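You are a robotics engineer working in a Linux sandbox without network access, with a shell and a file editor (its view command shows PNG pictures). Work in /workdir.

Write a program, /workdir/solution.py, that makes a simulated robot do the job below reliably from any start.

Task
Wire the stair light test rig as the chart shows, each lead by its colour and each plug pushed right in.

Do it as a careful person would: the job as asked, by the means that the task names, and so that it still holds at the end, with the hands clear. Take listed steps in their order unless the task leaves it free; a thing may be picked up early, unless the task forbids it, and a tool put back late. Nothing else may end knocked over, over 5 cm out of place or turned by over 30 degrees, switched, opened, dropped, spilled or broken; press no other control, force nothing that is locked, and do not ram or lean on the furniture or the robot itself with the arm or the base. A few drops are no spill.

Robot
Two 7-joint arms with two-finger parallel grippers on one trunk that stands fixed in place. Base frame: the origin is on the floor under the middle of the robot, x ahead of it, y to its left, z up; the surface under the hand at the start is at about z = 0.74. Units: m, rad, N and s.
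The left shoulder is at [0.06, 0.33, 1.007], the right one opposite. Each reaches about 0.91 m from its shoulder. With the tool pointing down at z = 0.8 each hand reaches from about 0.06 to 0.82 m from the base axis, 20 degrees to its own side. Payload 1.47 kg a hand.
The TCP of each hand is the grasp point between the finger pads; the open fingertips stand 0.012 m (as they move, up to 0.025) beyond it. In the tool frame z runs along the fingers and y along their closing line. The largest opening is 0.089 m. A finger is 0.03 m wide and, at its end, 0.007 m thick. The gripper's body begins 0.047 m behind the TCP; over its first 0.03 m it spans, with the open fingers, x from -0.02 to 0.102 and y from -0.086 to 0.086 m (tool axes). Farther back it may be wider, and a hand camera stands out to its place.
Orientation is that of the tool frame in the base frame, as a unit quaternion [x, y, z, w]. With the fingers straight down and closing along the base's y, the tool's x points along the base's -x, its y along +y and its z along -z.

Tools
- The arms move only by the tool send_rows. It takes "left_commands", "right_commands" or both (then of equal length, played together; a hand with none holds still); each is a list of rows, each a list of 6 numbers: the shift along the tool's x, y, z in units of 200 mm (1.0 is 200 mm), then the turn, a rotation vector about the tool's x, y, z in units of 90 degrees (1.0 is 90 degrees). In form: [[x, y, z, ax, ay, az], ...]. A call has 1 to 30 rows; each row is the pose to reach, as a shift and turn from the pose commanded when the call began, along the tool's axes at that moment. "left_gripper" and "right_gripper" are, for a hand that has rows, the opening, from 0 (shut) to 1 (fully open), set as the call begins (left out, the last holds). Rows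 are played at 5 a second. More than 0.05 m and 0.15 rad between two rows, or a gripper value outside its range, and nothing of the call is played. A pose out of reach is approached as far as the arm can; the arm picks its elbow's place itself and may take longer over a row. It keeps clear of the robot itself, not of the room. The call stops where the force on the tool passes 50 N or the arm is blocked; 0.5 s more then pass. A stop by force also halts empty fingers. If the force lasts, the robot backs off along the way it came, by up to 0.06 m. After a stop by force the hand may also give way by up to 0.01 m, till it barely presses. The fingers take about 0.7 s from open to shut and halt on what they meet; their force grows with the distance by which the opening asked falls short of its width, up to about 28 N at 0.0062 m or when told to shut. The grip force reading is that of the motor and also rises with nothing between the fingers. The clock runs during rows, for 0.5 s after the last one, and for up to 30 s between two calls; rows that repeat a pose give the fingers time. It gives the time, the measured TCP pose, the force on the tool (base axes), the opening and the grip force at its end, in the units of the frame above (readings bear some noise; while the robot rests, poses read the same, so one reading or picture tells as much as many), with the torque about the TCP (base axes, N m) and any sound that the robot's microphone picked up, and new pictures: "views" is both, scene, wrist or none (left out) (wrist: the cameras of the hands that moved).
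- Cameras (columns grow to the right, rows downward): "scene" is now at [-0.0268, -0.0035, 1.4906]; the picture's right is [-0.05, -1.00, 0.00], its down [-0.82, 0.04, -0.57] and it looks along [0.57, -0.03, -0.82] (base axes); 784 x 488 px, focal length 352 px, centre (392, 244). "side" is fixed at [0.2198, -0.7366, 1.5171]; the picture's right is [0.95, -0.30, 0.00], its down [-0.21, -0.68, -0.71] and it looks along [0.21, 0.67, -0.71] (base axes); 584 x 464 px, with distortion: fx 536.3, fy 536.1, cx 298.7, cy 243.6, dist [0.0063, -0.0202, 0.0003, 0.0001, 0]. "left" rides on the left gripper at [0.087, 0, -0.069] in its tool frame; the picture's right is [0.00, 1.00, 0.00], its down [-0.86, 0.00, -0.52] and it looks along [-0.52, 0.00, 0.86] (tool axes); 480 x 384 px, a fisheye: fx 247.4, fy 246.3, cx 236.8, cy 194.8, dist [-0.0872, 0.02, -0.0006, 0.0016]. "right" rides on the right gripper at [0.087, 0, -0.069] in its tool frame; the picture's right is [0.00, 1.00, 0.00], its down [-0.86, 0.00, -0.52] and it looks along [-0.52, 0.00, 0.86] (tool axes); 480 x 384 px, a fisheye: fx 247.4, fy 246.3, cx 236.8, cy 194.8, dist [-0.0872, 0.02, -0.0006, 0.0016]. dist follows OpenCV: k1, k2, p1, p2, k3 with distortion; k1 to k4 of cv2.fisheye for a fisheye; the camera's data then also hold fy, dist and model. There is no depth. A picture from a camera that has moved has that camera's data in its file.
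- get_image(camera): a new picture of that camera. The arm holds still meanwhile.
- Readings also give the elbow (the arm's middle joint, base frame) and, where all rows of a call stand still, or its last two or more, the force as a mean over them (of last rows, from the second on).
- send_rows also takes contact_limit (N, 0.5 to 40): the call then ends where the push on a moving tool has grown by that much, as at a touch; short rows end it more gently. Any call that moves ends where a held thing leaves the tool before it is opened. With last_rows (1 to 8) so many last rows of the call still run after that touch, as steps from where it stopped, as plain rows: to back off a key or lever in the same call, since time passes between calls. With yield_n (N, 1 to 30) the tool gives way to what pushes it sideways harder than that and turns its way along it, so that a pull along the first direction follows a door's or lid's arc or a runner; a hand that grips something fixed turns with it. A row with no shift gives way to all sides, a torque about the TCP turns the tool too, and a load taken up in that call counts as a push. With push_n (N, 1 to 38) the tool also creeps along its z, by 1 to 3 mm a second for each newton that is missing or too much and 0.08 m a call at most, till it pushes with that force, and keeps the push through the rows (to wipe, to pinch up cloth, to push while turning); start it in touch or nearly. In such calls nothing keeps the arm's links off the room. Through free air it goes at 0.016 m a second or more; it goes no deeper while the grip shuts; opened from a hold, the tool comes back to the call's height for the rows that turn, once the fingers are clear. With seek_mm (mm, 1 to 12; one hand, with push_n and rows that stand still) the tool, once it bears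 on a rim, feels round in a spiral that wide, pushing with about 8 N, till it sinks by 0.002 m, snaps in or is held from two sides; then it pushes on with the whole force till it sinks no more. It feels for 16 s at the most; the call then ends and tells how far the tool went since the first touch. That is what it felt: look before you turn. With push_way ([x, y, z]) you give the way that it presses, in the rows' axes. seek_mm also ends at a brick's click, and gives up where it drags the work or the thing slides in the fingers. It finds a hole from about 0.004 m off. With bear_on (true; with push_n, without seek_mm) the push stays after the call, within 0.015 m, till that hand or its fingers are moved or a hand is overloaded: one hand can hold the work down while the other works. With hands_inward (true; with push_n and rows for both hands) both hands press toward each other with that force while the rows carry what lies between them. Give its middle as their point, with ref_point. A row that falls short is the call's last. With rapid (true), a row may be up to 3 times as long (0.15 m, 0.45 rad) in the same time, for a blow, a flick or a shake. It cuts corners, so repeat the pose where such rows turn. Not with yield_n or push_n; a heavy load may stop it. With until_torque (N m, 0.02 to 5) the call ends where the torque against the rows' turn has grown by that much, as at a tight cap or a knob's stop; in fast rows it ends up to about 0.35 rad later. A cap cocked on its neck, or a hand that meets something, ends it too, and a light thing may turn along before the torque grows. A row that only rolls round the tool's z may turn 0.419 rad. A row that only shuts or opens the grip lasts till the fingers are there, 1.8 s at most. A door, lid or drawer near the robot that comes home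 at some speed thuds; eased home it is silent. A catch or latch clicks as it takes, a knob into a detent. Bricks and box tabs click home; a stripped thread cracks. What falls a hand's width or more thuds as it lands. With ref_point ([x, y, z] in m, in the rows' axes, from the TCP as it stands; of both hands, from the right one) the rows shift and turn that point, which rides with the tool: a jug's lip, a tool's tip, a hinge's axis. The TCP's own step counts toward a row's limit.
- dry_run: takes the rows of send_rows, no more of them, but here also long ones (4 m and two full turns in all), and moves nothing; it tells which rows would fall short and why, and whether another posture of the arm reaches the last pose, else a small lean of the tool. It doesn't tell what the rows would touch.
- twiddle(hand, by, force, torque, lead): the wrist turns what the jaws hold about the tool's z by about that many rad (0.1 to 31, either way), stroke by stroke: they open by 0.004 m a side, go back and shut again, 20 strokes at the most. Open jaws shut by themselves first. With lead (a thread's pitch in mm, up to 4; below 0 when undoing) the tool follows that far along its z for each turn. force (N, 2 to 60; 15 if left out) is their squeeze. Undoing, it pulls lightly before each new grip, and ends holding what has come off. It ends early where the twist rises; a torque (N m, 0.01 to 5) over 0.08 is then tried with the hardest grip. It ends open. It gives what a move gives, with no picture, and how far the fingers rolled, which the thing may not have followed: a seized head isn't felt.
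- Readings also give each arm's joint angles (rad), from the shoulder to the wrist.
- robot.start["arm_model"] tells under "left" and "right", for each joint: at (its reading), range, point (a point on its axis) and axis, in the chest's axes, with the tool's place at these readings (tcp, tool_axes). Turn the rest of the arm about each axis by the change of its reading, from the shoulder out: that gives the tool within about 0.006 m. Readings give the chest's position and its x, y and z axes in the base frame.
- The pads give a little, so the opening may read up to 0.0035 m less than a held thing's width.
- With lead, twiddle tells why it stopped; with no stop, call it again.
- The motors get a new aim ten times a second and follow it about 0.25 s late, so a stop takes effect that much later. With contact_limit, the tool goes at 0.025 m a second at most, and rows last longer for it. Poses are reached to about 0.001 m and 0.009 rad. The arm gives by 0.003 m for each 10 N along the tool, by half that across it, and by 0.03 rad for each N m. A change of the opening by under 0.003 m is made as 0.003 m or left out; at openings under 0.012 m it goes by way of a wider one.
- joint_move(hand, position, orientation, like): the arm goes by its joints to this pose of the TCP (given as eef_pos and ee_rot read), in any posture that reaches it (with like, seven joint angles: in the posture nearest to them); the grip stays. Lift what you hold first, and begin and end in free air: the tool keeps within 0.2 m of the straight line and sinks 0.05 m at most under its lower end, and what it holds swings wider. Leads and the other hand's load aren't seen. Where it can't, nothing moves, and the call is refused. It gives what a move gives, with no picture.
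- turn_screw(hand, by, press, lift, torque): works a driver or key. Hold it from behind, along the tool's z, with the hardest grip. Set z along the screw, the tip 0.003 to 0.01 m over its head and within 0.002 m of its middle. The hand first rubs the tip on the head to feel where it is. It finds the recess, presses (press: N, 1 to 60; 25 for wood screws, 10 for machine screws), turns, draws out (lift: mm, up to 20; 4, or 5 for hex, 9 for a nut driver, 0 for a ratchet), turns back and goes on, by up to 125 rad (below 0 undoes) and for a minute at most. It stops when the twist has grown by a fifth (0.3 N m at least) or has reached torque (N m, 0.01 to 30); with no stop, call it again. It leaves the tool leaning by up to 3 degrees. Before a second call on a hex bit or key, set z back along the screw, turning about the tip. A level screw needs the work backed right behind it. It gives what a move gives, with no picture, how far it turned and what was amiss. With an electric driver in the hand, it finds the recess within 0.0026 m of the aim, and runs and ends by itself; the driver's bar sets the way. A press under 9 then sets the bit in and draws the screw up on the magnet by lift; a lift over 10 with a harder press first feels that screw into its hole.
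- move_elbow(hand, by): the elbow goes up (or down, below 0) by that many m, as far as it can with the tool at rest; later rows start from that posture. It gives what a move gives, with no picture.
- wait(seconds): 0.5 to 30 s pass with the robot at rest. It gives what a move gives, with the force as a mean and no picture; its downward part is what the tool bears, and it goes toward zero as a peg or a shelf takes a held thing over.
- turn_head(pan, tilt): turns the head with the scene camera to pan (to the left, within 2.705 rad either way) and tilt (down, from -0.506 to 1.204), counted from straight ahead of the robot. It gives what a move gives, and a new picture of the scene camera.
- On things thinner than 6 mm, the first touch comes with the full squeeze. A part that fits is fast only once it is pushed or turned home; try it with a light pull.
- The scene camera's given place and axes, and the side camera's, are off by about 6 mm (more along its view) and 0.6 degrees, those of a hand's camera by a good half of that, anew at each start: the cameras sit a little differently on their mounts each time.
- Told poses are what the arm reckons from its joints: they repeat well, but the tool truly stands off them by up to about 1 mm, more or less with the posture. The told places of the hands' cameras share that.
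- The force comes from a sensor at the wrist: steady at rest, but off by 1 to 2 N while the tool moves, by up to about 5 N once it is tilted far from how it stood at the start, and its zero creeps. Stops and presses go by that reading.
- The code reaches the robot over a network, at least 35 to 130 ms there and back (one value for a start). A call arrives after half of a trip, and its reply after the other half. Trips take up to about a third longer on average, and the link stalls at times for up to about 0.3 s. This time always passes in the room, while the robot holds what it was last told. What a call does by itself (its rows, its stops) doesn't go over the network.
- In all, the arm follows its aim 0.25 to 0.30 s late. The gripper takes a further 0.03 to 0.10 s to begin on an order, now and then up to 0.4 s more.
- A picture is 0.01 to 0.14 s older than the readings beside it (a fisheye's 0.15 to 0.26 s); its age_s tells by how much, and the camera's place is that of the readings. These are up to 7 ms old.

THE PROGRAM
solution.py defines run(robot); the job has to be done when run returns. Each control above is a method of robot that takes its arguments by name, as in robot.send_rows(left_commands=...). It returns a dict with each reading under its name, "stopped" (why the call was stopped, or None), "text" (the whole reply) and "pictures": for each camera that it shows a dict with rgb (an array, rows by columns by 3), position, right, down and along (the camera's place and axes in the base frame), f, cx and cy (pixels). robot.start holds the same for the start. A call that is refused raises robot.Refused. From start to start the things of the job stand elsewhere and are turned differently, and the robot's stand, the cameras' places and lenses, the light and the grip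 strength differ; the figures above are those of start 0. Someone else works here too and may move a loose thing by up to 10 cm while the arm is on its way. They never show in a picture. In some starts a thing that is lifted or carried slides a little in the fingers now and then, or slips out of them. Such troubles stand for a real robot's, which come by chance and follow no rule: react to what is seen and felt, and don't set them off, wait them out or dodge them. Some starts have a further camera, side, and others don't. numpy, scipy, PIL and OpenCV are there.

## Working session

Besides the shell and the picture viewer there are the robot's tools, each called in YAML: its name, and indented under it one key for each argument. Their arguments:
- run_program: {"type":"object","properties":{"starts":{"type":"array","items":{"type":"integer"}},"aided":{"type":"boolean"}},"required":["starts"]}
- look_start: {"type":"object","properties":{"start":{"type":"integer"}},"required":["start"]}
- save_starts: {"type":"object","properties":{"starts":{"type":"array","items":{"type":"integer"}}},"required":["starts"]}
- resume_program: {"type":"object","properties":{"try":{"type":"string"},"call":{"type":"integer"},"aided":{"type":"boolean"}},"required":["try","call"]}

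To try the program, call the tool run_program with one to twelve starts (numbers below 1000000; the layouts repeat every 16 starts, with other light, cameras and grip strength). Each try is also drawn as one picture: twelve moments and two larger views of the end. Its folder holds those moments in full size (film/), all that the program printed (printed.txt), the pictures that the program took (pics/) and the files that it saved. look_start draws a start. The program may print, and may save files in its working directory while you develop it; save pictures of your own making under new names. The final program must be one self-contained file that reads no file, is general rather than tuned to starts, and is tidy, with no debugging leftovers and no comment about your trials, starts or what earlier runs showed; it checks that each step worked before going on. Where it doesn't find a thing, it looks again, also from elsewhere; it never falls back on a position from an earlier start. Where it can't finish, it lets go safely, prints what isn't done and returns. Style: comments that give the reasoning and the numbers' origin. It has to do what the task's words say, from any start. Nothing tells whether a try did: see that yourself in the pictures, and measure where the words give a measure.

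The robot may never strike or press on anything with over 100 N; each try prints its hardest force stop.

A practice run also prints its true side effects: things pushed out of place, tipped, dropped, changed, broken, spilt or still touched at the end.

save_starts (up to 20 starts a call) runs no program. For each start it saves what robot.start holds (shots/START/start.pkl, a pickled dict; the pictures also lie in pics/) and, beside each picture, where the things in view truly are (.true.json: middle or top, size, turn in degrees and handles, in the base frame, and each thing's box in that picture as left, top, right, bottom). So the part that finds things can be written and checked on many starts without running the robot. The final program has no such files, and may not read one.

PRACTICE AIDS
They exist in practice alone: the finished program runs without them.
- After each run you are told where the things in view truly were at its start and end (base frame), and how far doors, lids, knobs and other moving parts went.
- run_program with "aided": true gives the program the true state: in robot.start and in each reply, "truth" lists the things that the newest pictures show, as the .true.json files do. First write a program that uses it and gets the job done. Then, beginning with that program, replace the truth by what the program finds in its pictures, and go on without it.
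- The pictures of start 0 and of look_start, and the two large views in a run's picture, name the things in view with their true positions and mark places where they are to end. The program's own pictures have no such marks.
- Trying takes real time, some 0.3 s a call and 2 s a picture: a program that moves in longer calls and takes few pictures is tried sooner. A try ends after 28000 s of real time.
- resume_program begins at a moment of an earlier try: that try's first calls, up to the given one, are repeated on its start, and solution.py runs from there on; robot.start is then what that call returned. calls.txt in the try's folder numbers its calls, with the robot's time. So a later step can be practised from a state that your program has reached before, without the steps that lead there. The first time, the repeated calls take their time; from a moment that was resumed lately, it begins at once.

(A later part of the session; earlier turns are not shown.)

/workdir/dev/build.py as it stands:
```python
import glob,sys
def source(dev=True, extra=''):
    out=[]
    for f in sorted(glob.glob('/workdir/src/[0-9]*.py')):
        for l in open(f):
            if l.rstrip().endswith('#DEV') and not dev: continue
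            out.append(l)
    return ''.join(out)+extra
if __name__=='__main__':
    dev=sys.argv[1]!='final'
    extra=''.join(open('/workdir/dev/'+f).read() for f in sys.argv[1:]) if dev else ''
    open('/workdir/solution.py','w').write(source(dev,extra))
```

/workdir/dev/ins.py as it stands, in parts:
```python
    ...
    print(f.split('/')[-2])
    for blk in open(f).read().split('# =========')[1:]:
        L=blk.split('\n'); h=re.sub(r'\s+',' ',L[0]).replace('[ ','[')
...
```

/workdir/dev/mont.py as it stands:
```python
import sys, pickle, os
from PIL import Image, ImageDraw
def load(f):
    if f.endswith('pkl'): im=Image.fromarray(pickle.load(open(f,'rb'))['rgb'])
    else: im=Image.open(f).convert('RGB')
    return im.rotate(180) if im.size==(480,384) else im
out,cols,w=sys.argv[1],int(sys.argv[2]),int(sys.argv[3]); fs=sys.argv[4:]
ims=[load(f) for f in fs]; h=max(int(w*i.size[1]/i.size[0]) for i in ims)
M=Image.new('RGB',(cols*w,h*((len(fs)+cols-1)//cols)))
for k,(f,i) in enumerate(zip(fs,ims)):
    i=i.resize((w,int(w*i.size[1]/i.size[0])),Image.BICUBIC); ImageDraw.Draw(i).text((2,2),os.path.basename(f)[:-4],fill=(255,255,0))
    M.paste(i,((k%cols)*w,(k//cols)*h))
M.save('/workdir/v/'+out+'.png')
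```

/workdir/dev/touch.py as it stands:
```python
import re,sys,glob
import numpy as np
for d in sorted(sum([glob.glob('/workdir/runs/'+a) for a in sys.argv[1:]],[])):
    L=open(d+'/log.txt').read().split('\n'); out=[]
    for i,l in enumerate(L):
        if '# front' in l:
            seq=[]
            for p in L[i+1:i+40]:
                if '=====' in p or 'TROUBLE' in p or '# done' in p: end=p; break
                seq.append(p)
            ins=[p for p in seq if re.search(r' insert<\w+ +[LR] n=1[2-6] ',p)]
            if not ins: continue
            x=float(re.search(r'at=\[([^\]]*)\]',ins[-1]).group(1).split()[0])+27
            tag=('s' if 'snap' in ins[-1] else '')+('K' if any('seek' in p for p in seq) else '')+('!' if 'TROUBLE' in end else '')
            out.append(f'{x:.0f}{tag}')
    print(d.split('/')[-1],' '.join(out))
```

run_program:
  starts: [179,182,169,170]

```text
start 179: the program ran to its end; ended at 1760 s after 980 calls; force stops 0; side effects: none; picture: runs/021_start179/film.png
truly, at the start (base frame, m): red lead middle [0.534, 0.133, 0.751]; red plug middle [0.652, 0.155, 0.755], turned 89.0 degrees; red plug middle [0.652, 0.111, 0.755], turned 89.0 degrees; yellow lead middle [0.536, 0.349, 0.751]; yellow plug middle [0.654, 0.371, 0.755], turned 89.0 degrees; yellow plug middle [0.654, 0.327, 0.755], turned 89.0 degrees; white lead middle [0.53, -0.19, 0.751]; white plug middle [0.649, -0.169, 0.755], turned 89.0 degrees; white plug middle [0.649, -0.213, 0.755], turned 89.0 degrees; blue lead middle [0.532, 0.026, 0.751]; blue plug middle [0.651, 0.047, 0.755], turned 89.0 degrees; blue plug middle [0.651, 0.003, 0.755], turned 89.0 degrees; green lead middle [0.529, -0.298, 0.751]; green plug middle [0.648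, -0.277, 0.755], turned 89.0 degrees; green plug middle [0.648, -0.321, 0.755], turned 89.0 degrees; orange lead middle [0.535, 0.241, 0.751]
truly, at the end (base frame, m): red lead middle [0.631, 0.242, 0.778]; red plug middle [0.716, 0.314, 0.79], turned 88.0 degrees; red plug middle [0.714, 0.184, 0.79], turned 90.0 degrees; yellow lead middle [0.491, 0.33, 0.752]; yellow plug middle [0.597, 0.383, 0.758], turned -58.0 degrees; yellow plug middle [0.6, 0.361, 0.756], turned -81.0 degrees; white lead middle [0.631, 0.163, 0.778]; white plug middle [0.712, 0.042, 0.79], turned 90.0 degrees; white plug middle [0.714, 0.242, 0.79], turned 89.0 degrees; blue lead middle [0.616, 0.026, 0.771]; blue plug middle [0.713, 0.148, 0.79], turned 90.0 degrees; blue plug middle [0.712, -0.1, 0.79], turned 89.0 degrees; green lead middle [0.62, -0.093, 0.775]; green plug middle [0.71, -0.194, 0.79], turned 89.0 degrees; green plug middle [0.713, 0.006, 0.79], turned 90.0 degrees; orange lead middle [0.622, -0.128, 0.774]
Looking again: the black plug did not find its hole.
Looking again: the red plug did not stay in its socket.
Looking again: the red plug is no longer in its socket.
Looking again: the red plug is no longer in its socket.
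Looking again: the red plug did not find its hole.
Looking again: the red plug did not find its hole.
Looking again: the left hand's fingers came down on something.
Looking again: the left hand's fingers came down on something.
Not done: a yellow plug is missing from socket 2 from the left.
Not done: a yellow plug is missing from socket 6 from the left.
12 of 14 plugs are right in.

start 182: the program ran to its end; ended at 1197 s after 747 calls; force stops 0; side effects: none; picture: runs/021_start182/film.png
truly, at the start (base frame, m): red lead middle [0.526, -0.022, 0.751]; red plug middle [0.644, 0.0, 0.755], turned 90.0 degrees; red plug middle [0.644, -0.044, 0.755], turned 90.0 degrees; yellow lead middle [0.526, 0.194, 0.751]; yellow plug middle [0.644, 0.216, 0.755], turned 90.0 degrees; yellow plug middle [0.644, 0.172, 0.755], turned 90.0 degrees; white lead middle [0.525, -0.346, 0.751]; white plug middle [0.644, -0.324, 0.755], turned 90.0 degrees; white plug middle [0.644, -0.368, 0.755], turned 90.0 degrees; blue lead middle [0.525, -0.13, 0.751]; blue plug middle [0.644, -0.108, 0.755], turned 90.0 degrees; blue plug middle [0.644, -0.152, 0.755], turned 90.0 degrees; green lead middle [0.526, -0.454, 0.751]; green plug middle [0.644, -0.432, 0.755], turned 90.0 degrees; green plug middle [0.644, -0.476, 0.755], turned 90.0 degrees; orange lead middle [0.526, 0.086, 0.751]
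truly, at the end (base frame, m): red lead middle [0.603, 0.074, 0.763]; red plug middle [0.704, 0.16, 0.79], turned 91.0 degrees; red plug middle [0.703, 0.031, 0.79], turned 90.0 degrees; yellow lead middle [0.614, 0.027, 0.774]; yellow plug middle [0.704, -0.075, 0.79], turned 90.0 degrees; yellow plug middle [0.704, 0.125, 0.79], turned 90.0 degrees; white lead middle [0.633, 0.027, 0.774]; white plug middle [0.703, -0.111, 0.79], turned 89.0 degrees; white plug middle [0.704, 0.089, 0.79], turned 90.0 degrees; blue lead middle [0.607, -0.13, 0.771]; blue plug middle [0.703, -0.005, 0.79], turned 90.0 degrees; blue plug middle [0.705, -0.253, 0.79], turned 90.0 degrees; green lead middle [0.613, -0.248, 0.775]; green plug middle [0.705, -0.347, 0.79], turned 90.0 degrees; green plug middle [0.704, -0.147, 0.79], turned 90.0 degrees; orange lead middle [0.615, -0.282, 0.773]
Looking again: the blue plug did not snap home.
14 of 14 plugs are right in.

start 169: the program ran to its end; ended at 1201 s after 710 calls; force stops 0; side effects: none; picture: runs/021_start169/film.png
truly, at the start (base frame, m): red lead middle [0.376, 0.128, 0.751]; red plug middle [0.494, 0.15, 0.755], turned 90.0 degrees; red plug middle [0.494, 0.106, 0.755], turned 90.0 degrees; yellow lead middle [0.376, 0.344, 0.751]; yellow plug middle [0.494, 0.366, 0.755], turned 90.0 degrees; yellow plug middle [0.494, 0.322, 0.755], turned 90.0 degrees; white lead middle [0.375, -0.196, 0.751]; white plug middle [0.494, -0.174, 0.755], turned 90.0 degrees; white plug middle [0.494, -0.218, 0.755], turned 90.0 degrees; blue lead middle [0.375, 0.02, 0.751]; blue plug middle [0.494, 0.042, 0.755], turned 90.0 degrees; blue plug middle [0.494, -0.002, 0.755], turned 90.0 degrees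; green lead middle [0.375, -0.304, 0.751]; green plug middle [0.494, -0.282, 0.755], turned 90.0 degrees; green plug middle [0.494, -0.326, 0.755], turned 90.0 degrees; orange lead middle [0.376, 0.236, 0.751]
truly, at the end (base frame, m): red lead middle [0.455, 0.228, 0.767]; red plug middle [0.556, 0.31, 0.79], turned 91.0 degrees; red plug middle [0.557, 0.18, 0.79], turned 90.0 degrees; yellow lead middle [0.467, 0.175, 0.774]; yellow plug middle [0.557, 0.074, 0.79], turned 90.0 degrees; yellow plug middle [0.556, 0.274, 0.79], turned 90.0 degrees; white lead middle [0.488, 0.17, 0.78]; white plug middle [0.556, 0.039, 0.79], turned 89.0 degrees; white plug middle [0.557, 0.238, 0.79], turned 90.0 degrees; blue lead middle [0.461, 0.021, 0.772]; blue plug middle [0.557, 0.144, 0.79], turned 90.0 degrees; blue plug middle [0.557, -0.104, 0.79], turned 90.0 degrees; green lead middle [0.465, -0.098, 0.775]; green plug middle [0.557, -0.198, 0.79], turned 90.0 degrees; green plug middle [0.557, 0.002, 0.79], turned 91.0 degrees; orange lead middle [0.469, -0.132, 0.772]
14 of 14 plugs are right in.

start 170: the program ran to its end; ended at 1014 s after 619 calls; force stops 0; side effects: none; picture: runs/021_start170/film.png
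truly, at the start (base frame, m): red lead middle [0.476, 0.078, 0.751]; red plug middle [0.594, 0.1, 0.755], turned 90.0 degrees; red plug middle [0.594, 0.056, 0.755], turned 90.0 degrees; yellow lead middle [0.476, 0.294, 0.751]; yellow plug middle [0.594, 0.316, 0.755], turned 90.0 degrees; yellow plug middle [0.594, 0.272, 0.755], turned 90.0 degrees; white lead middle [0.475, -0.246, 0.751]; white plug middle [0.594, -0.224, 0.755], turned 90.0 degrees; white plug middle [0.594, -0.268, 0.755], turned 90.0 degrees; blue lead middle [0.475, -0.03, 0.751]; blue plug middle [0.594, -0.008, 0.755], turned 90.0 degrees; blue plug middle [0.594, -0.052, 0.755], turned 90.0 degrees; green lead middle [0.475, -0.354, 0.751]; green plug middle [0.594, -0.332, 0.755], turned 90.0 degrees; green plug middle [0.594, -0.376, 0.755], turned 90.0 degrees; orange lead middle [0.476, 0.186, 0.751]
truly, at the end (base frame, m): red lead middle [0.555, 0.175, 0.765]; red plug middle [0.654, 0.26, 0.79], turned 91.0 degrees; red plug middle [0.655, 0.131, 0.79], turned 90.0 degrees; yellow lead middle [0.566, 0.125, 0.772]; yellow plug middle [0.655, 0.025, 0.79], turned 90.0 degrees; yellow plug middle [0.654, 0.224, 0.79], turned 90.0 degrees; white lead middle [0.588, 0.123, 0.779]; white plug middle [0.654, -0.011, 0.79], turned 89.0 degrees; white plug middle [0.655, 0.189, 0.79], turned 90.0 degrees; blue lead middle [0.559, -0.029, 0.771]; blue plug middle [0.655, 0.094, 0.79], turned 90.0 degrees; blue plug middle [0.655, -0.153, 0.79], turned 90.0 degrees; green lead middle [0.563, -0.147, 0.775]; green plug middle [0.655, -0.247, 0.79], turned 90.0 degrees; green plug middle [0.655, -0.047, 0.79], turned 90.0 degrees; orange lead middle [0.566, -0.182, 0.773]
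14 of 14 plugs are right in.
```

```bash
cd /workdir; grep -n "TROUBLE\|=========" runs/021_start179/log.txt | sed -E 's/ +/ /g; s/# =========//' | cut -c1-90; for r in 179 182 169 170; do echo $r; grep "pin_caught" runs/021_start$r/log.txt | sed -E 's/.* ([LR]) n=[0-9]+ at=\[([^ ]*) ([^ ]*) .*F=(\[[^]]*\]).*contact_limit.: 3.0\} (stopped in row [0-9]+)?.*/\1 \2 \5;/; s/stopped in row/S/' | tr '\n' ' '; echo; done; python3 dev/touch.py '021_*'
```

```text
28:  white [ -74.3 -195.4 7. ] 18.0
74:  white press 18.0
100:  white [ -76. -238.9 7. ] 218.0
167:  white press 218.0
194:  black [ -76.5 -131.3 7. ] -290.0
236: # TROUBLE the black plug did not find its hole
290:  black press -290.0
318:  black [-72.8 -85.1 6.7] -160.0
361:  black press -160.0
388:  orange [-73.4 194. 8.2] -54.0
430:  orange press -54.0
455:  orange [-73.8 238.7 7.6] -254.0
522:  orange press -254.0
545:  red [-73.8 131.6 7.8] 290.0
584: # TROUBLE the red plug did not stay in its socket
635:  red press 290.0
641: # TROUBLE the red plug is no longer in its socket
692:  red press 290.0
697: # TROUBLE the red plug is no longer in its socket
748:  red [-28.3 286.3 41.5] 290.0
812: # TROUBLE the red plug did not find its hole
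863:  red [-146.8 288.5 7.1] 290.0
902: # TROUBLE the red plug did not find its hole
953:  red [-147.2 289.9 6.1] 290.0
997:  red press 290.0
1024:  red [-74.6 80.7 7.8] 160.0
1072:  red press 160.0
1098:  yellow [-87.6 340.5 7. ] 254.0
1117: # TROUBLE the left hand's fingers came down on something
1166:  yellow [-81.2 340. 7. ] 254.0
1208: # TROUBLE the left hand's fingers came down on something
1283:  blue [-75.1 22. 7.3] 124.0
1326:  blue press 124.0
1352:  blue [-75.7 -22. 7.2] -124.0
1396:  blue press -124.0
1423:  green [ -76.4 -300.7 7.2] -218.0
1466:  green press -218.0
1490:  green [ -75.9 -344.9 6.9] -18.0
1531:  green press -18.0
179
R -29.8 S 5; L -30.4 S 4; R -30.2 ; R -28.4 ; R -31.6 S 5; L -29. S 6; R -28.5 S 6; L -37.4 S 9; L -31.6 ; L -28.2 ; L -37.1 ; L -31.2 ; L -32.2 ; L -30.7 S 10; L -30.1 ; L -28.8 S 8; L -30.4 S 3; R -31.5 S 6; R -31.7 ; R -29.4 S 5; R -32.2 S 4; 
182
R -28.7 S 6; R -30.8 S 6; R -29.1 S 7; R -30. S 5; R -30.6 S 7; R -30. S 5; L -31.4 S 4; R -30.2 S 6; L -31.6 S 6; R -31.3 S 7; R -30.1 S 6; R -28.2 S 6; 
169
R -30.3 S 6; L -30.8 S 7; R -28.8 ; R -30.6 ; R -29.8 S 7; L -30.2 S 8; L -30.2 S 6; L -31.1 S 5; L -30.6 S 8; L -29.4 S 5; L -30.7 S 5; R -29.9 S 7; R -32.1 S 7; 
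170
R -37.4 ; R -32.2 S 6; R -30.1 S 7; L -30.3 S 5; R -25.9 ; L -31.3 ; L -28.3 S 7; L -31. S 6; R -30.2 S 8; R -27.6 S 8; R -30.1 S 4; 
021_start169 -10 -15K -14K -10K -10 -14K -17K -8 -8 -9 -11K -3 -4 -12K
021_start170 -4 -10 -11K -6 -15K -4K -16K -15K -15K -10 -10 -4 -3 -11
021_start179 -11 -10 -8K! -11 -3 -3 -11! -13K! -10K! -11K -9K -9 -10 -6K -12K
021_start182 -9 -10 -3 -10 -10 -10 -10 -8 -2 -10 -9 -4 -3 -10
```

```bash
cd /workdir; dev/L 021_start179 545 585 190 | grep -v "rig_shift\|park"; sed -n 586,748p runs/021_start179/log.txt | grep "socket red\|TROUBLE" | tr '\n' ';'; echo; dev/L 021_start179 1098 1283 170 | grep -v "rig_shift\|park\|# socket"; sed -n 1209,1283p runs/021_start179/log.txt | grep "stock yellow"; sed -n '1531,$p' runs/021_start179/log.txt | grep "stock yellow"
```

```text
 # ========= red [-73.8 131.6 7.8] 290.0
c350 t=660.4 sight_plug<fetch L n=9 at=[-83.5 191.2 115.4] r=[-0.001 -0.001 -0.031] F=[-0.4 0.7 0.2] w=0.0 q=[-0.7 0.7 1.1 1.9 -0.9 0.8 -2.4] 
 # found [(0.76 ([-83.7 132.2 7.  -90.8 0. ])) (0.72 ([-75.1 86.2 7.  -9.7 0. ]))] []
c352 t=662.1 sight_plug<fetch L n=3 at=[-94.1 133.5 114.9] r=[-0.001 -0.001 -0.088] F=[-0.5 0.7 0.5] w=0.0 q=[-0.6 0.7 1. 1.9 -0.9 0.8 -2.4] 
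 # found [(0.78 ([-83.4 132.7 7.  -94.7 -0. ])) (0.75 ([-75.3 86.  7.  2.9 0. ]))] []
 # way in [ 12. -12. 0.]
 # landing [31.9 -3. 0. ]
c354 t=663.8 fetch<wire L n=1 at=[-82.5 121.5 91.3] r=[-0.002 -0.001 -0.097] F=[-0.3 0.8 0.4] w=0.0 q=[-0.5 0.7 1. 1.8 -1. 0.8 -2.3] 
c355 t=667.4 fetch<wire L n=15 at=[-62.5 131.4 46.3] r=[0.004 0.001 -0.096] F=[-0.5 0.7 0.1] w=0.0 q=[-0.5 0.9 0.9 1.8 -1. 0.8 -2.3] {cl6} 
c356 t=668.8 set_opening<fetch L n=2 at=[-62.4 131. 46.6] r=[0.005 -0.001 -0.093] F=[-0.3 0.7 0.4] w=27.9 q=[-0.5 0.8 0.9 1.8 -1. 0.8 -2.3] 
 # low 0.84 [ 0.6 0.1 -0. 0.8 -0. ]
c358 t=673.1 reached<lower L n=17 at=[-94.1 134.2 30.3] r=[-0.002 0.001 -0.097] F=[0.2 0.6 0.5] w=27.9 q=[-0.5 0.8 0.9 1.9 -1.1 0.7 -2.2] {cl6} 
c359 t=674.3 set_opening<fetch L n=2 at=[-94.1 134.2 30.3] r=[-0.002 0.001 -0.097] F=[-0.2 0.6 0.7] w=14.1 q=[-0.5 0.8 0.9 1.9 -1.1 0.7 -2.2] 
c361 t=676.4 fetch<wire L n=2 at=[-82.4 121.2 45.2] r=[-0.002 0.001 -0.097] F=[-0.7 0.8 -0.1] w=14.1 q=[-0.5 0.8 0.9 1.8 -1. 0.7 -2.3] {cl6} 
c362 t=687.8 insert<wire L n=8 at=[-55.6 289.7 65.9] r=[0.001 -0.003 0.001] F=[-0.3 0.2 0.4] w=14.1 q=[-0.8 0.8 0.9 1.8 -1. 0.7 -2.5] {cl6} 
 # front [] [-41. 289.2 42.9]
c364 t=689.2 insert<wire L n=3 at=[-47.2 290.5 65. ] r=[0.001 0.005 -0.001] F=[-0.5 0.4 0.2] w=14.1 q=[-0.8 0.8 0.9 1.8 -0.9 0.7 -2.5] {cl6} 
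c365 t=691.7 insert<wire L n=14 at=[-37.9 290. 64.7] r=[0. -0.001 0.005] F=[-0.2 -0.1 -0.1] w=14.1 q=[-0.7 0.8 0.9 1.8 -0.9 0.7 -2.5] {cl6} stopped in row 9 (left hand): the force on the too
c366 t=692.5 push<insert L n=1 at=[-37.8 290.1 64.9] r=[0.001 0.005 0.003] F=[-4.9 0.0 0.9] w=14.1 q=[-0.7 0.8 0.9 1.8 -0.9 0.7 -2.5] 
c367 t=693.3 push<insert L n=1 at=[-37. 290.5 64.9] r=[-0. 0.005 -0.007] F=[-8.4 0.6 1.8] w=14.1 q=[-0.7 0.8 0.9 1.8 -0.9 0.7 -2.6] 
c368 t=694.1 push<insert L n=1 at=[-37.1 290.4 64.6] r=[-0.002 -0.001 -0.006] F=[-0.7 -0.1 -0.6] w=14.1 q=[-0.7 0.8 0.9 1.8 -0.9 0.7 -2.6] 
c369 t=696.5 pin_caught<insert L n=14 at=[-37.4 290.9 64.9] r=[-0.006 -0.003 -0.012] F=[-1.0 -0.1 0.0] w=14.1 q=[-0.7 0.8 0.9 1.8 -0.9 0.7 -2.6] {cl3.0} stopped in row 9 (left hand): the for
c370 t=697.7 set_opening<let_go L n=2 at=[-36.3 290.5 65. ] r=[0.003 -0.003 -0.003] F=[-0.3 0.3 0.2] w=23.9 q=[-0.7 0.8 0.9 1.8 -0.9 0.7 -2.5] 
c371 t=701.1 let_go<insert L n=3 at=[-42.5 291.1 135.2] r=[0.003 -0.003 -0.003] F=[-0.2 0.6 0.5] w=23.9 q=[-0.8 0.7 1. 1.8 -0.8 0.8 -2.6] {cl3.5} 
 # socket red 0.95 11.9
 # TROUBLE the red plug did not stay in its socket
  # socket red 0.89 11.7;  # socket red 0.8 10.7;  # socket red 0.0 1.5;  # socket red 0.0 1.5;  # socket red 0.92 11.4;  # TROUBLE the red plug is no longer in its socket;  # socket red 0.88 11.7;  # socket red 0.79 10.8;  # socket red 0.0 1.5;  # socket red 0.0 1.5;  # socket red 0.95 11.4;  # TROUBLE the red plug is no longer in its socket;  # socket red 0.88 11.9;  # socket red 0.78 11.7;  # socket red 0.0 1.5;  # socket red 0.0 1.5;
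 # ========= yellow [-87.6 340.5 7. ] 254.0
c623 t=1220.2 sight_plug<fetch L n=7 at=[-113. 395.6 115.4] r=[0.004 -0.007 0.243] F=[-0.3 1.3 0.6] w=0.0 q=[-1. 0.4 0.9 2.1 -0.7 0.6 -2.6] 
 # found [(0.76 ([-83.2 340.2 7.  220.  -0. ])) (0.76 ([-86.  366.8 7.  560.  -0. ]))] []
c625 t=1223.1 sight_plug<fetch L n=3 at=[-94.3 338.2 115.4] r=[-0.001 0.002 0.22 ] F=[-0.3 1.0 0.4] w=0.0 q=[-0.9 0.5 0.9 2. -0.7 0.7 -2.5] 
 # found [(0.83 ([-85.5 367.4 7.  586.1 -0. ])) (0.79 ([-82.8 340.4 7.  226.  -0. ]))] []
 # way in [0. 0. 0.]
 # landing [0. 0. 0.]
c627 t=1225.2 fetch<wire L n=1 at=[-93.3 337.6 90.7] r=[-0.002 0.002 0.227] F=[-0.3 0.9 0.5] w=0.0 q=[-0.8 0.5 0.8 2. -0.7 0.6 -2.5] 
c628 t=1227.8 fetch<wire L n=10 at=[-93.4 338.2 46.4] r=[-0.002 0.002 0.227] F=[-0.4 1.0 0.4] w=0.0 q=[-0.8 0.6 0.7 2. -0.9 0.5 -2.4] {cl6} 
c629 t=1229.0 set_opening<fetch L n=2 at=[-93.4 338.3 46.5] r=[-0.002 0.002 0.227] F=[-0.3 0.9 0.6] w=27.9 q=[-0.8 0.6 0.7 2. -0.9 0.5 -2.4] 
 # low 0.83 [ 0.3 0.2 -0. -0.4 -0. ]
c631 t=1230.9 reached<lower L n=7 at=[-92.8 337.4 40.9] r=[0. -0.002 0.225] F=[-0.5 0.7 0.7] w=27.9 q=[-0.7 0.6 0.7 2. -0.9 0.5 -2.4] {cl6} stopped in row 5 (left hand): 
 # TROUBLE the left hand's fingers came down on something
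c633 t=1232.3 set_opening<let_go L n=2 at=[-92.7 338.3 40.8] r=[0. -0.002 0.225] F=[-0.1 0.8 0.9] w=35.9 q=[-0.7 0.6 0.7 2. -0.9 0.5 -2.4] 
c634 t=1239.3 let_go<work L n=5 at=[-98.3 335.8 199.8] r=[0. -0.002 0.225] F=[-0.1 1.1 0.5] w=35.9 q=[-1. 0.3 1. 1.9 -0.5 0.8 -2.7] {cl3.5} 
 # find_rig [0.69]
 # head says [-0.1 -0.2 0. 0. 0. -3.2]
c638 t=1246.5 look_down<overview R n=11 at=[-50.6 -79.6 159.7] r=[0.001 0.182 -0.001] F=[0.0 -0.2 -0.7] w=88.8 q=[-0.2 1. 1.1 1.2 -0.9 1.4 -2.3] 
c640 t=1248.3 look_down<overview R n=5 at=[-49.2 -240.4 160. ] r=[-0.002 0.178 0.001] F=[-0.3 -0.5 -0.9] w=88.8 q=[-0.6 0.9 1.2 1.5 -0.9 1.3 -2.5] 
c643 t=1254.0 look_down<overview L n=11 at=[-49.5 78.9 160.7] r=[-0.002 0.182 0.001] F=[-0.5 0.8 0.2] w=88.4 q=[-0.2 0.8 0.9 1.3 -0.7 1.2 -2.4] 
c645 t=1256.0 look_down<overview L n=5 at=[-49.9 241.6 160.2] r=[-0.002 0.18 0.004] F=[-0.1 0.8 0.4] w=88.4 q=[-0.6 0.7 0.9 1.5 -0.6 1.1 -2.7] 
 # ========= yellow [-81.2 340. 7. ] 254.0
c647 t=1266.9 sight_plug<fetch L n=5 at=[-103.1 396.8 115. ] r=[0.005 -0.002 0.178] F=[-0.3 1.0 0.4] w=0.0 q=[-1. 0.5 0.9 2. -0.7 0.7 -2.7] 
 # found [(0.77 ([-86.6 366.6 7.  543.1 0. ])) (0.76 ([-81.7 340.2 7.  177.3 -0. ]))] []
c649 t=1269.1 sight_plug<fetch L n=3 at=[-91.9 337.9 115.4] r=[-0.006 0. 0.18 ] F=[-0.5 0.9 0.7] w=0.0 q=[-0.9 0.5 0.9 2. -0.7 0.7 -2.5] 
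 # found [(0.83 ([-85.7 367.1 7.  571.1 0. ])) (0.81 ([-80.8 340.4 7.  180.1 -0. ]))] []
 # way in [-49.9 -3.6 0. ]
 # landing [0. 0. 0.]
c651 t=1272.1 fetch<draw_out L n=2 at=[-170.3 329.8 91.7] r=[0.005 0. 0.178] F=[-0.3 1.0 0.4] w=0.0 q=[-1.1 0.3 1. 2.3 -0.7 0.5 -2.5] 
c652 t=1277.5 fetch<draw_out L n=20 at=[-121.3 333.3 45.6] r=[0.005 0. 0.178] F=[-0.4 1.0 0.5] w=0.0 q=[-0.8 0.6 0.8 2.1 -0.9 0.5 -2.4] {cl6} 
c653 t=1279.0 set_opening<fetch L n=2 at=[-122.2 333.1 45.6] r=[0.005 0. 0.178] F=[-0.4 1.0 0.3] w=27.9 q=[-0.8 0.6 0.8 2.1 -0.9 0.5 -2.4] 
 # low 0.78 [ -1.5 0. 0. -18.2 -0. ]
c655 t=1281.2 reached<lower L n=7 at=[-120.6 332.5 30.4] r=[-0.006 0. 0.179] F=[-0.9 0.5 2.2] w=27.9 q=[-0.8 0.6 0.7 2.1 -0.9 0.5 -2.4] {cl6} 
c656 t=1282.5 set_opening<fetch L n=2 at=[-120.8 332.6 29.9] r=[-0.006 0. 0.179] F=[-1.0 1.8 2.0] w=4.4 q=[-0.8 0.6 0.7 2.1 -0.9 0.5 -2.4] 
c658 t=1285.9 fetch<draw_out L n=3 at=[-171.6 329.6 45.2] r=[0.004 0. 0.18 ] F=[-0.4 1.3 0.4] w=3.2 q=[-0.9 0.4 0.8 2.3 -0.9 0.4 -2.4] {cl6} 
c659 t=1287.1 draw_out<wire L n=1 at=[-171.5 329.1 31.2] r=[0.004 -0.002 0.18 ] F=[-1.6 0.2 2.3] w=3.6 q=[-0.9 0.5 0.8 2.3 -1. 0.4 -2.3] {cl6} 
c660 t=1288.3 set_opening<let_go L n=2 at=[-171.8 329. 30.7] r=[0.004 -0.002 0.18 ] F=[-1.8 0.3 2.1] w=23.9 q=[-0.9 0.5 0.8 2.3 -1. 0.4 -2.3] 
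c661 t=1295.8 let_go<draw_out L n=5 at=[-175.4 329.4 200.4] r=[0.004 -0.002 0.18 ] F=[-0.5 0.9 0.2] w=23.9 q=[-1.8 0.3 1.8 2.2 -0.5 0.8 -2.7] {cl3.5} 
c662 t=1297.2 sight_plug<fetch L n=4 at=[-153.4 393.7 114.4] r=[-0.005 0.002 0.187] F=[-0.6 0.9 0.7] w=0.0 q=[-1.3 0.4 1.1 2.2 -0.7 0.6 -2.7] 
 # found [] []
c664 t=1299.2 sight_plug<fetch L n=3 at=[-142.6 334.5 114.9] r=[0.003 0.002 0.176] F=[-0.5 1.2 0.5] w=0.0 q=[-1.1 0.4 1.1 2.2 -0.7 0.6 -2.5] 
 # found [(0.62 ([-131.4 335.7 7.  154.9 0. ]))] []
 # way in [0. 0. 0.]
 # landing [0. 0. 0.]
c666 t=1301.3 fetch<wire L n=1 at=[-142.3 334. 91.2] r=[0.002 -0.003 0.154] F=[-0.5 0.8 0.4] w=0.0 q=[-1.1 0.5 1. 2.2 -0.8 0.6 -2.5] 
c667 t=1304.1 fetch<wire L n=11 at=[-142.1 334.1 45.9] r=[-0. -0.001 0.153] F=[-0.4 0.9 0.6] w=0.0 q=[-0.9 0.5 0.9 2.2 -0.9 0.5 -2.4] {cl6} 
c668 t=1305.5 set_opening<fetch L n=2 at=[-142.1 334.1 45.8] r=[-0. -0.001 0.153] F=[-0.6 1.1 0.5] w=27.9 q=[-0.9 0.5 0.9 2.2 -0.9 0.5 -2.4] 
 # low 0.62 [ 0.5 0. -0. 14.4 0. ]
c670 t=1307.3 reached<lower L n=7 at=[-141.9 334.7 41.5] r=[0.002 -0.003 0.154] F=[-0.7 0.7 1.6] w=27.9 q=[-0.9 0.5 0.9 2.2 -1. 0.5 -2.4] {cl6} stopped in row 5 (left han
 # TROUBLE the left hand's fingers came down on something
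c672 t=1308.7 set_opening<let_go L n=2 at=[-142.1 334.7 41.3] r=[-0.003 -0.001 0.155] F=[-0.4 0.8 0.3] w=35.9 q=[-0.9 0.6 0.9 2.2 -1. 0.5 -2.4] 
c673 t=1315.7 let_go<work L n=5 at=[-146.9 333.6 199.3] r=[-0.001 -0.003 0.155] F=[-0.4 0.9 0.5] w=35.9 q=[-1.5 0.3 1.5 2.1 -0.4 0.8 -2.7] {cl3.5} 
 # find_rig [0.69]
 # head says [ 0.1 -0. 0. 0. 0. -2.1]
c677 t=1322.8 look_down<overview L n=11 at=[-49.5 80.3 159.5] r=[0.006 0.178 0.005] F=[0.0 0.8 0.5] w=88.8 q=[-0.2 0.9 1. 1.3 -0.8 1.3 -2.4] 
c679 t=1324.8 look_down<overview L n=5 at=[-49.4 240.6 159.5] r=[-0.001 0.176 -0.003] F=[-0.1 0.9 0.5] w=88.8 q=[-0.6 0.8 1. 1.5 -0.7 1.2 -2.6] 
c682 t=1330.4 look_down<overview R n=11 at=[-49.6 -80. 160. ] r=[0. 0.176 0. ] F=[0.3 -0.5 -0.5] w=88.8 q=[-0.2 1. 1.1 1.2 -0.9 1.4 -2.3] 
c684 t=1332.4 look_down<overview R n=5 at=[-50. -239.9 160.2] r=[0. 0.184 0.002] F=[0.2 -0.3 -0.6] w=88.8 q=[-0.6 0.9 1.2 1.5 -0.9 1.3 -2.5] 
c686 t=1344.3 look_down<overview R n=7 at=[-129.7 -20.4 160.1] r=[-0.001 0.184 -0.002] F=[0.3 -0.6 -0.5] w=88.8 q=[-0.2 0.9 1.2 1.4 -0.9 1.3 -2.1] 
c688 t=1346.2 look_down<overview R n=5 at=[-130.3 -179.5 160.3] r=[0. 0.176 0.001] F=[0.4 -0.4 -0.5] w=88.8 q=[-0.7 0.8 1.3 1.8 -0.9 1.2 -2.3] 
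c690 t=1348.1 look_down<overview R n=5 at=[-130. -340.4 159.2] r=[0.002 0.18 0.001] F=[0.2 0.1 -0.6] w=88.8 q=[-1.2 0.8 1.4 1.9 -0.9 1.2 -2.5] 
c693 t=1353.7 look_down<overview L n=12 at=[-129.2 19.8 159.9] r=[0.002 0.186 0.002] F=[-0.1 1.0 0.4] w=88.8 q=[-0.3 0.7 1. 1.6 -0.7 1.2 -2.2] 
c695 t=1355.7 look_down<overview L n=5 at=[-130.1 180.8 159.3] r=[0. 0.178 0.003] F=[-0.3 0.8 0.5] w=88.8 q=[-0.8 0.6 1.2 1.9 -0.7 1. -2.5] 
c697 t=1357.5 look_down<overview L n=5 at=[-129.2 339.9 159.5] r=[-0.003 0.176 -0.001] F=[-0.1 0.7 0.4] w=88.8 q=[-1.1 0.6 1.2 1.9 -0.6 1. -2.8] 
 # ========= blue [-75.1 22. 7.3] 124.0
  # stock yellow [array([-137.9,  320.9,   64.1,  860.8,  209.6])]
  # stock yellow []
  # stock yellow []
  # stock yellow []
```

```bash
cd /workdir; f="$(dev/K 021_start179 560 585 | tail -4) $(dev/K 021_start179 1098 1120| tail -3)  $(dev/K 021_start179 1166 1211| tail -5) $(dev/K 021_start179 1211 1283 | grep _l_ | tail -4)"; python3 dev/mont.py a 4 400 $f
```

```text
(no output)
```

View /workdir/v/a.png

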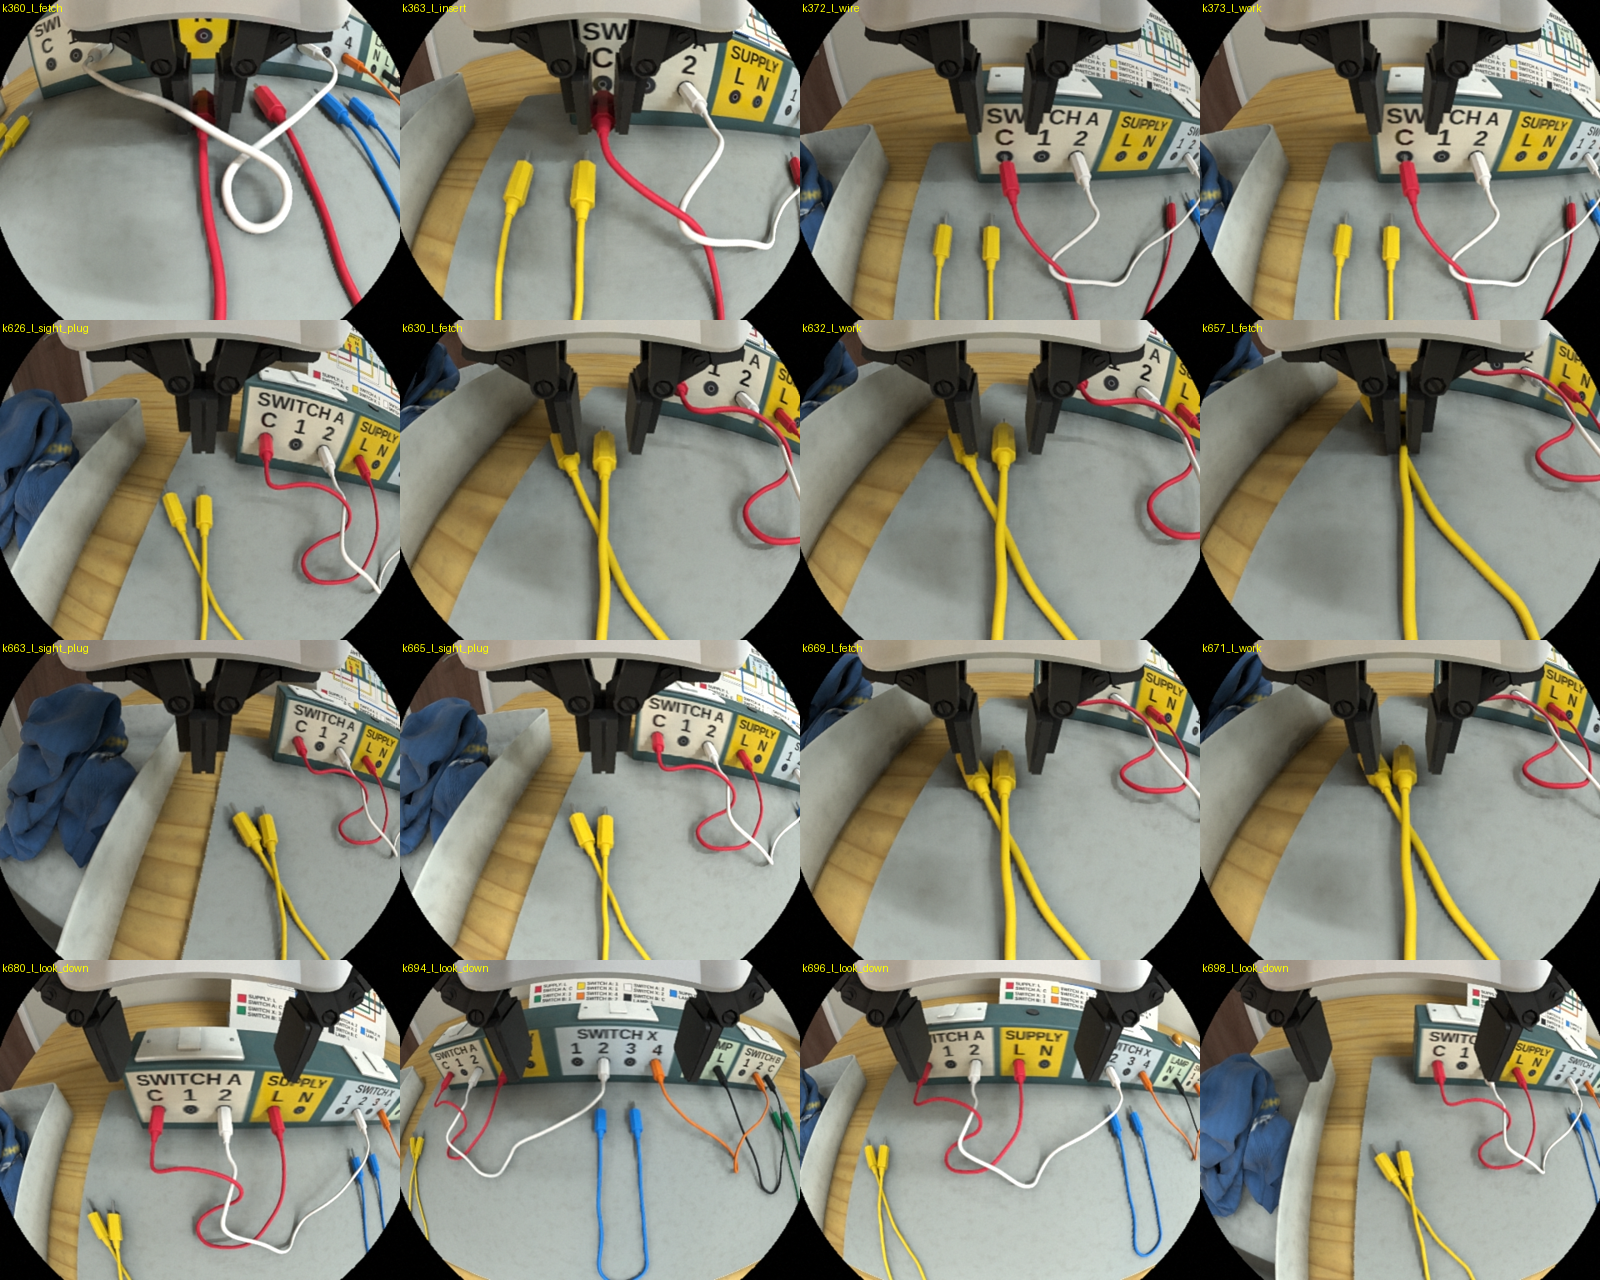

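```bash
cd /workdir; cat dev/lib.py; sed -n 1,60p dev/t33.py; grep -h "# socket" runs/018_*/log.txt runs/019_*/log.txt runs/020_*/log.txt | awk '$4>0.6 && $5>9' | sort | uniq -c | sort -k6 -n | awk '{printf "%s %s %s;", $4,$5,$6}'
```

```text
import build, pickle, glob, time, json, sys
from PIL import Image
VERB=[True]
def note(*a):
    if VERB[0]: print('  #',*a)
def keep(*a,**k): pass
open('/tmp/all.py','w').write(build.source())
exec(compile(build.source(),'/tmp/all.py','exec'))
np.set_printoptions(precision=4,suppress=True,linewidth=200)
def load(pat): return pickle.load(open(sorted(glob.glob('/workdir/runs/'+pat))[0],'rb'))
def true_rig(start):
    T=json.load(open(f'/workdir/shots/{start%16}/pics/000_scene.true.json'))['things']
    P={c:np.mean([t["centre"] for t in T if t["name"]==c+" plug"],0) for c in ("yellow","green","blue")}
    l=unit(P["yellow"]-P["green"]); f=np.cross(l,UP)
    o=(P["yellow"]+P["green"]+P["blue"])/3+0.071*f; o[2]=0.748
    return Pose(o,np.array([f,l,UP]).T)
def kview(f):
    p=pickle.load(open(f,'rb')); v=HandView(p,Pose.of(p['pose']),Pose.of(p['tool']),p['width']); v.rig=Pose.of(p['rig']); return v
def mm(v): return (np.asarray(v)*1000).round(1)
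def pic(f):
    d=json.load(open(f[:-4]+'.json')); d['rgb']=np.array(Image.open(f).convert('RGB')); return d
from t30 import *
for run,ks,c in [('018_start158',(354,356,359,361),'yellow'),('018_start160',(117,119,122,124),'yellow'),('018_start152',(179,181,184,186),'yellow'),('018_start160',(481,483,486,488),'green'),('018_start145',(419,421,424,426),'white')]:
    V=views_of(run,ks)
    solid = gaussian_filter(presence(V, c, SPACE), 1.3); peaks = (solid > 0.3) & (solid == maximum_filter(solid, 9))
    print(run,c,peaks.sum(),[(mm(p).round(0).astype(int).tolist(),round(float(s),2)) for s,p in sorted(zip(solid[peaks],SPACE[peaks]),key=lambda t:-t[0])[:11]])
    for p in plugs_in_space(V,c):
        print('   ',mm(plug_row(p)).round(0),[round(float(v.plug_match(c,plug_row(p)[None])[0]),2) for v in V if v.shows(p.at)])
black 0.91 9.1;orange 0.88 9.5;white 0.96 9.7;white 0.98 10.1;white 0.97 10.2;white 1.0 10.3;orange 0.87 10.6;orange 0.91 10.7;white 0.99 10.7;orange 0.9 11.2;white 0.98 11.3;white 0.97 11.4;orange 0.91 12.0;orange 0.96 12.6;blue 0.82 12.8;white 1.0 14.6;white 1.0 14.7;white 1.0 15.0;white 1.0 15.1;black 0.72 30.3;black 0.74 31.1;black 0.7 31.6;white 0.71 37.4;white 0.68 39.5;white 0.65 41.8;yellow 0.67 47.3;black 0.79 50.9;
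```

```bash
cd /workdir; cat dev/t30.py | head -30; for f in runs/018_*/log.txt runs/019_*/log.txt runs/020_*/log.txt; do grep -n "# socket\|TROUBLE\|=====" $f | awk -v f=$f '{ if ($3=="socket") { if ($5>0.6 && $6>9 && $6<20) {print substr(f,6,12),$0; k=3} } else if (k>0) {print "      ",substr($0,1,90); k--} }'; done | sed -E 's/ +/ /g; s/# =========//' | head -70
```

```text
from lib import *

VERB[0]=False
def views_of(run, ks):
    st=pickle.load(open(f'/workdir/runs/{run}/stash.pkl','rb')); V=[]
    for k in ks:
        v=kview(glob.glob(f'/workdir/runs/{run}/k{k:03d}_*')[0]); s=rig_shift(v,st['labels'],0.017)
        if s:
            s=s.moved(-s.at[2]*UP); r=v.rig@s; s=s.inverse(); v=HandView(v.picture,s@v.pose,s@v.tool,0.089); v.rig=r


        V.append(v)
    return V
CASES=[('018_start145',(94,96,99,101),'white'),('018_start145',(186,188,191,193),'white'),('018_start145',(419,421,424,426),'white'),('018_start145',(450,452,455,457),'orange'),('018_start145',(899,901,904,906),'blue'),
('018_start152',(179,181,184,186),'black'),('018_start152',(243,245,248,250),'orange'),('018_start152',(686,688,691,693),'blue'),('018_start152',(856,858,861,863,865,867,869,872,874,876),'blue'),
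('018_start158',(519,521,524,526),'yellow'),('018_start158',(519,521,524,526,528,530,532,535,537,539),'yellow'),('018_start158',(137,139,142,144),'black'),('018_start160',(481,483,486,488),'yellow'),('018_start160',(310,312,315,317),'red')]
if __name__=='__main__':
  for run,ks,c in CASES:
    V=views_of(run,ks); t=time.time(); F=plugs_in_space(V,c)
    T=[mm(V[-1].rig.inward(np.array(x['centre']))) for v in V[:4] for x in v.picture['truth'] or [] if x['name']==c+' plug']
    print(run[-3:],ks[0],len(ks),c,round(time.time()-t,1),{tuple(x.round(0).tolist()) for x in T})
    for m,p,s in F:
        if m>0.35: print('   ',round(m,2),round(s,2),mm(plug_row(p)).round(0))
    print('    rest',[(round(float(m),2),round(float(s),2)) for m,p,s in F if m<=0.35])
018_start145 478: # socket white 1.0 15.0
 479: # TROUBLE the white plug did not snap home
018_start145 505: # socket white 0.96 9.7
 534:  white press 218.0
018_start145 539: # socket white 1.0 15.1
018_start145 547: # socket white 0.98 11.3
 548: # TROUBLE the white plug did not snap home
018_start145 571: # socket white 0.97 10.2
 600:  white press 218.0
018_start145 605: # socket white 0.99 10.7
018_start145 628: # socket white 1.0 14.7
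 629: # TROUBLE the white plug did not snap home
018_start145 655: # socket white 0.98 10.1
 684:  white press 218.0
018_start145 688: # socket white 1.0 14.6
018_start145 696: # socket white 0.97 11.4
 697: # TROUBLE the white plug did not snap home
018_start145 720: # socket white 1.0 10.3
 749:  black [ -74.8 -130.3 7. ] -290.0
 788:  black press -290.0
 814:  black [-75. -86.4 7. ] -160.0
018_start152 654: # socket orange 0.96 12.6
 656:  orange press -54.0
018_start152 661: # socket orange 0.91 12.0
018_start152 685: # socket orange 0.91 10.7
 686: # TROUBLE the orange plug did not snap home
018_start152 722: # socket orange 0.87 10.6
 738:  orange press -54.0
018_start152 743: # socket orange 0.9 11.2
 768:  orange [-61.1 240.6 7. ] -254.0
018_start152 807: # socket orange 0.88 9.5
 809:  orange press -254.0
 839:  red [-73.5 130. 7. ] 290.0
 880:  red press 290.0
019_start145 1627: # socket blue 0.82 12.8
 1641:  blue [ -27.8 -118.2 41.2] -124.0
 1708:  blue press -124.0
 1734:  green [ -75.7 -304.4 4.6] -218.0
020_start166 1144: # socket black 0.91 9.1
 1146:  black press -290.0
 1179:  white [-64.6 29.9 10.3] 18.0
 1232:  DROP 0.97 [-73.4 18.5 99.6] 0
```

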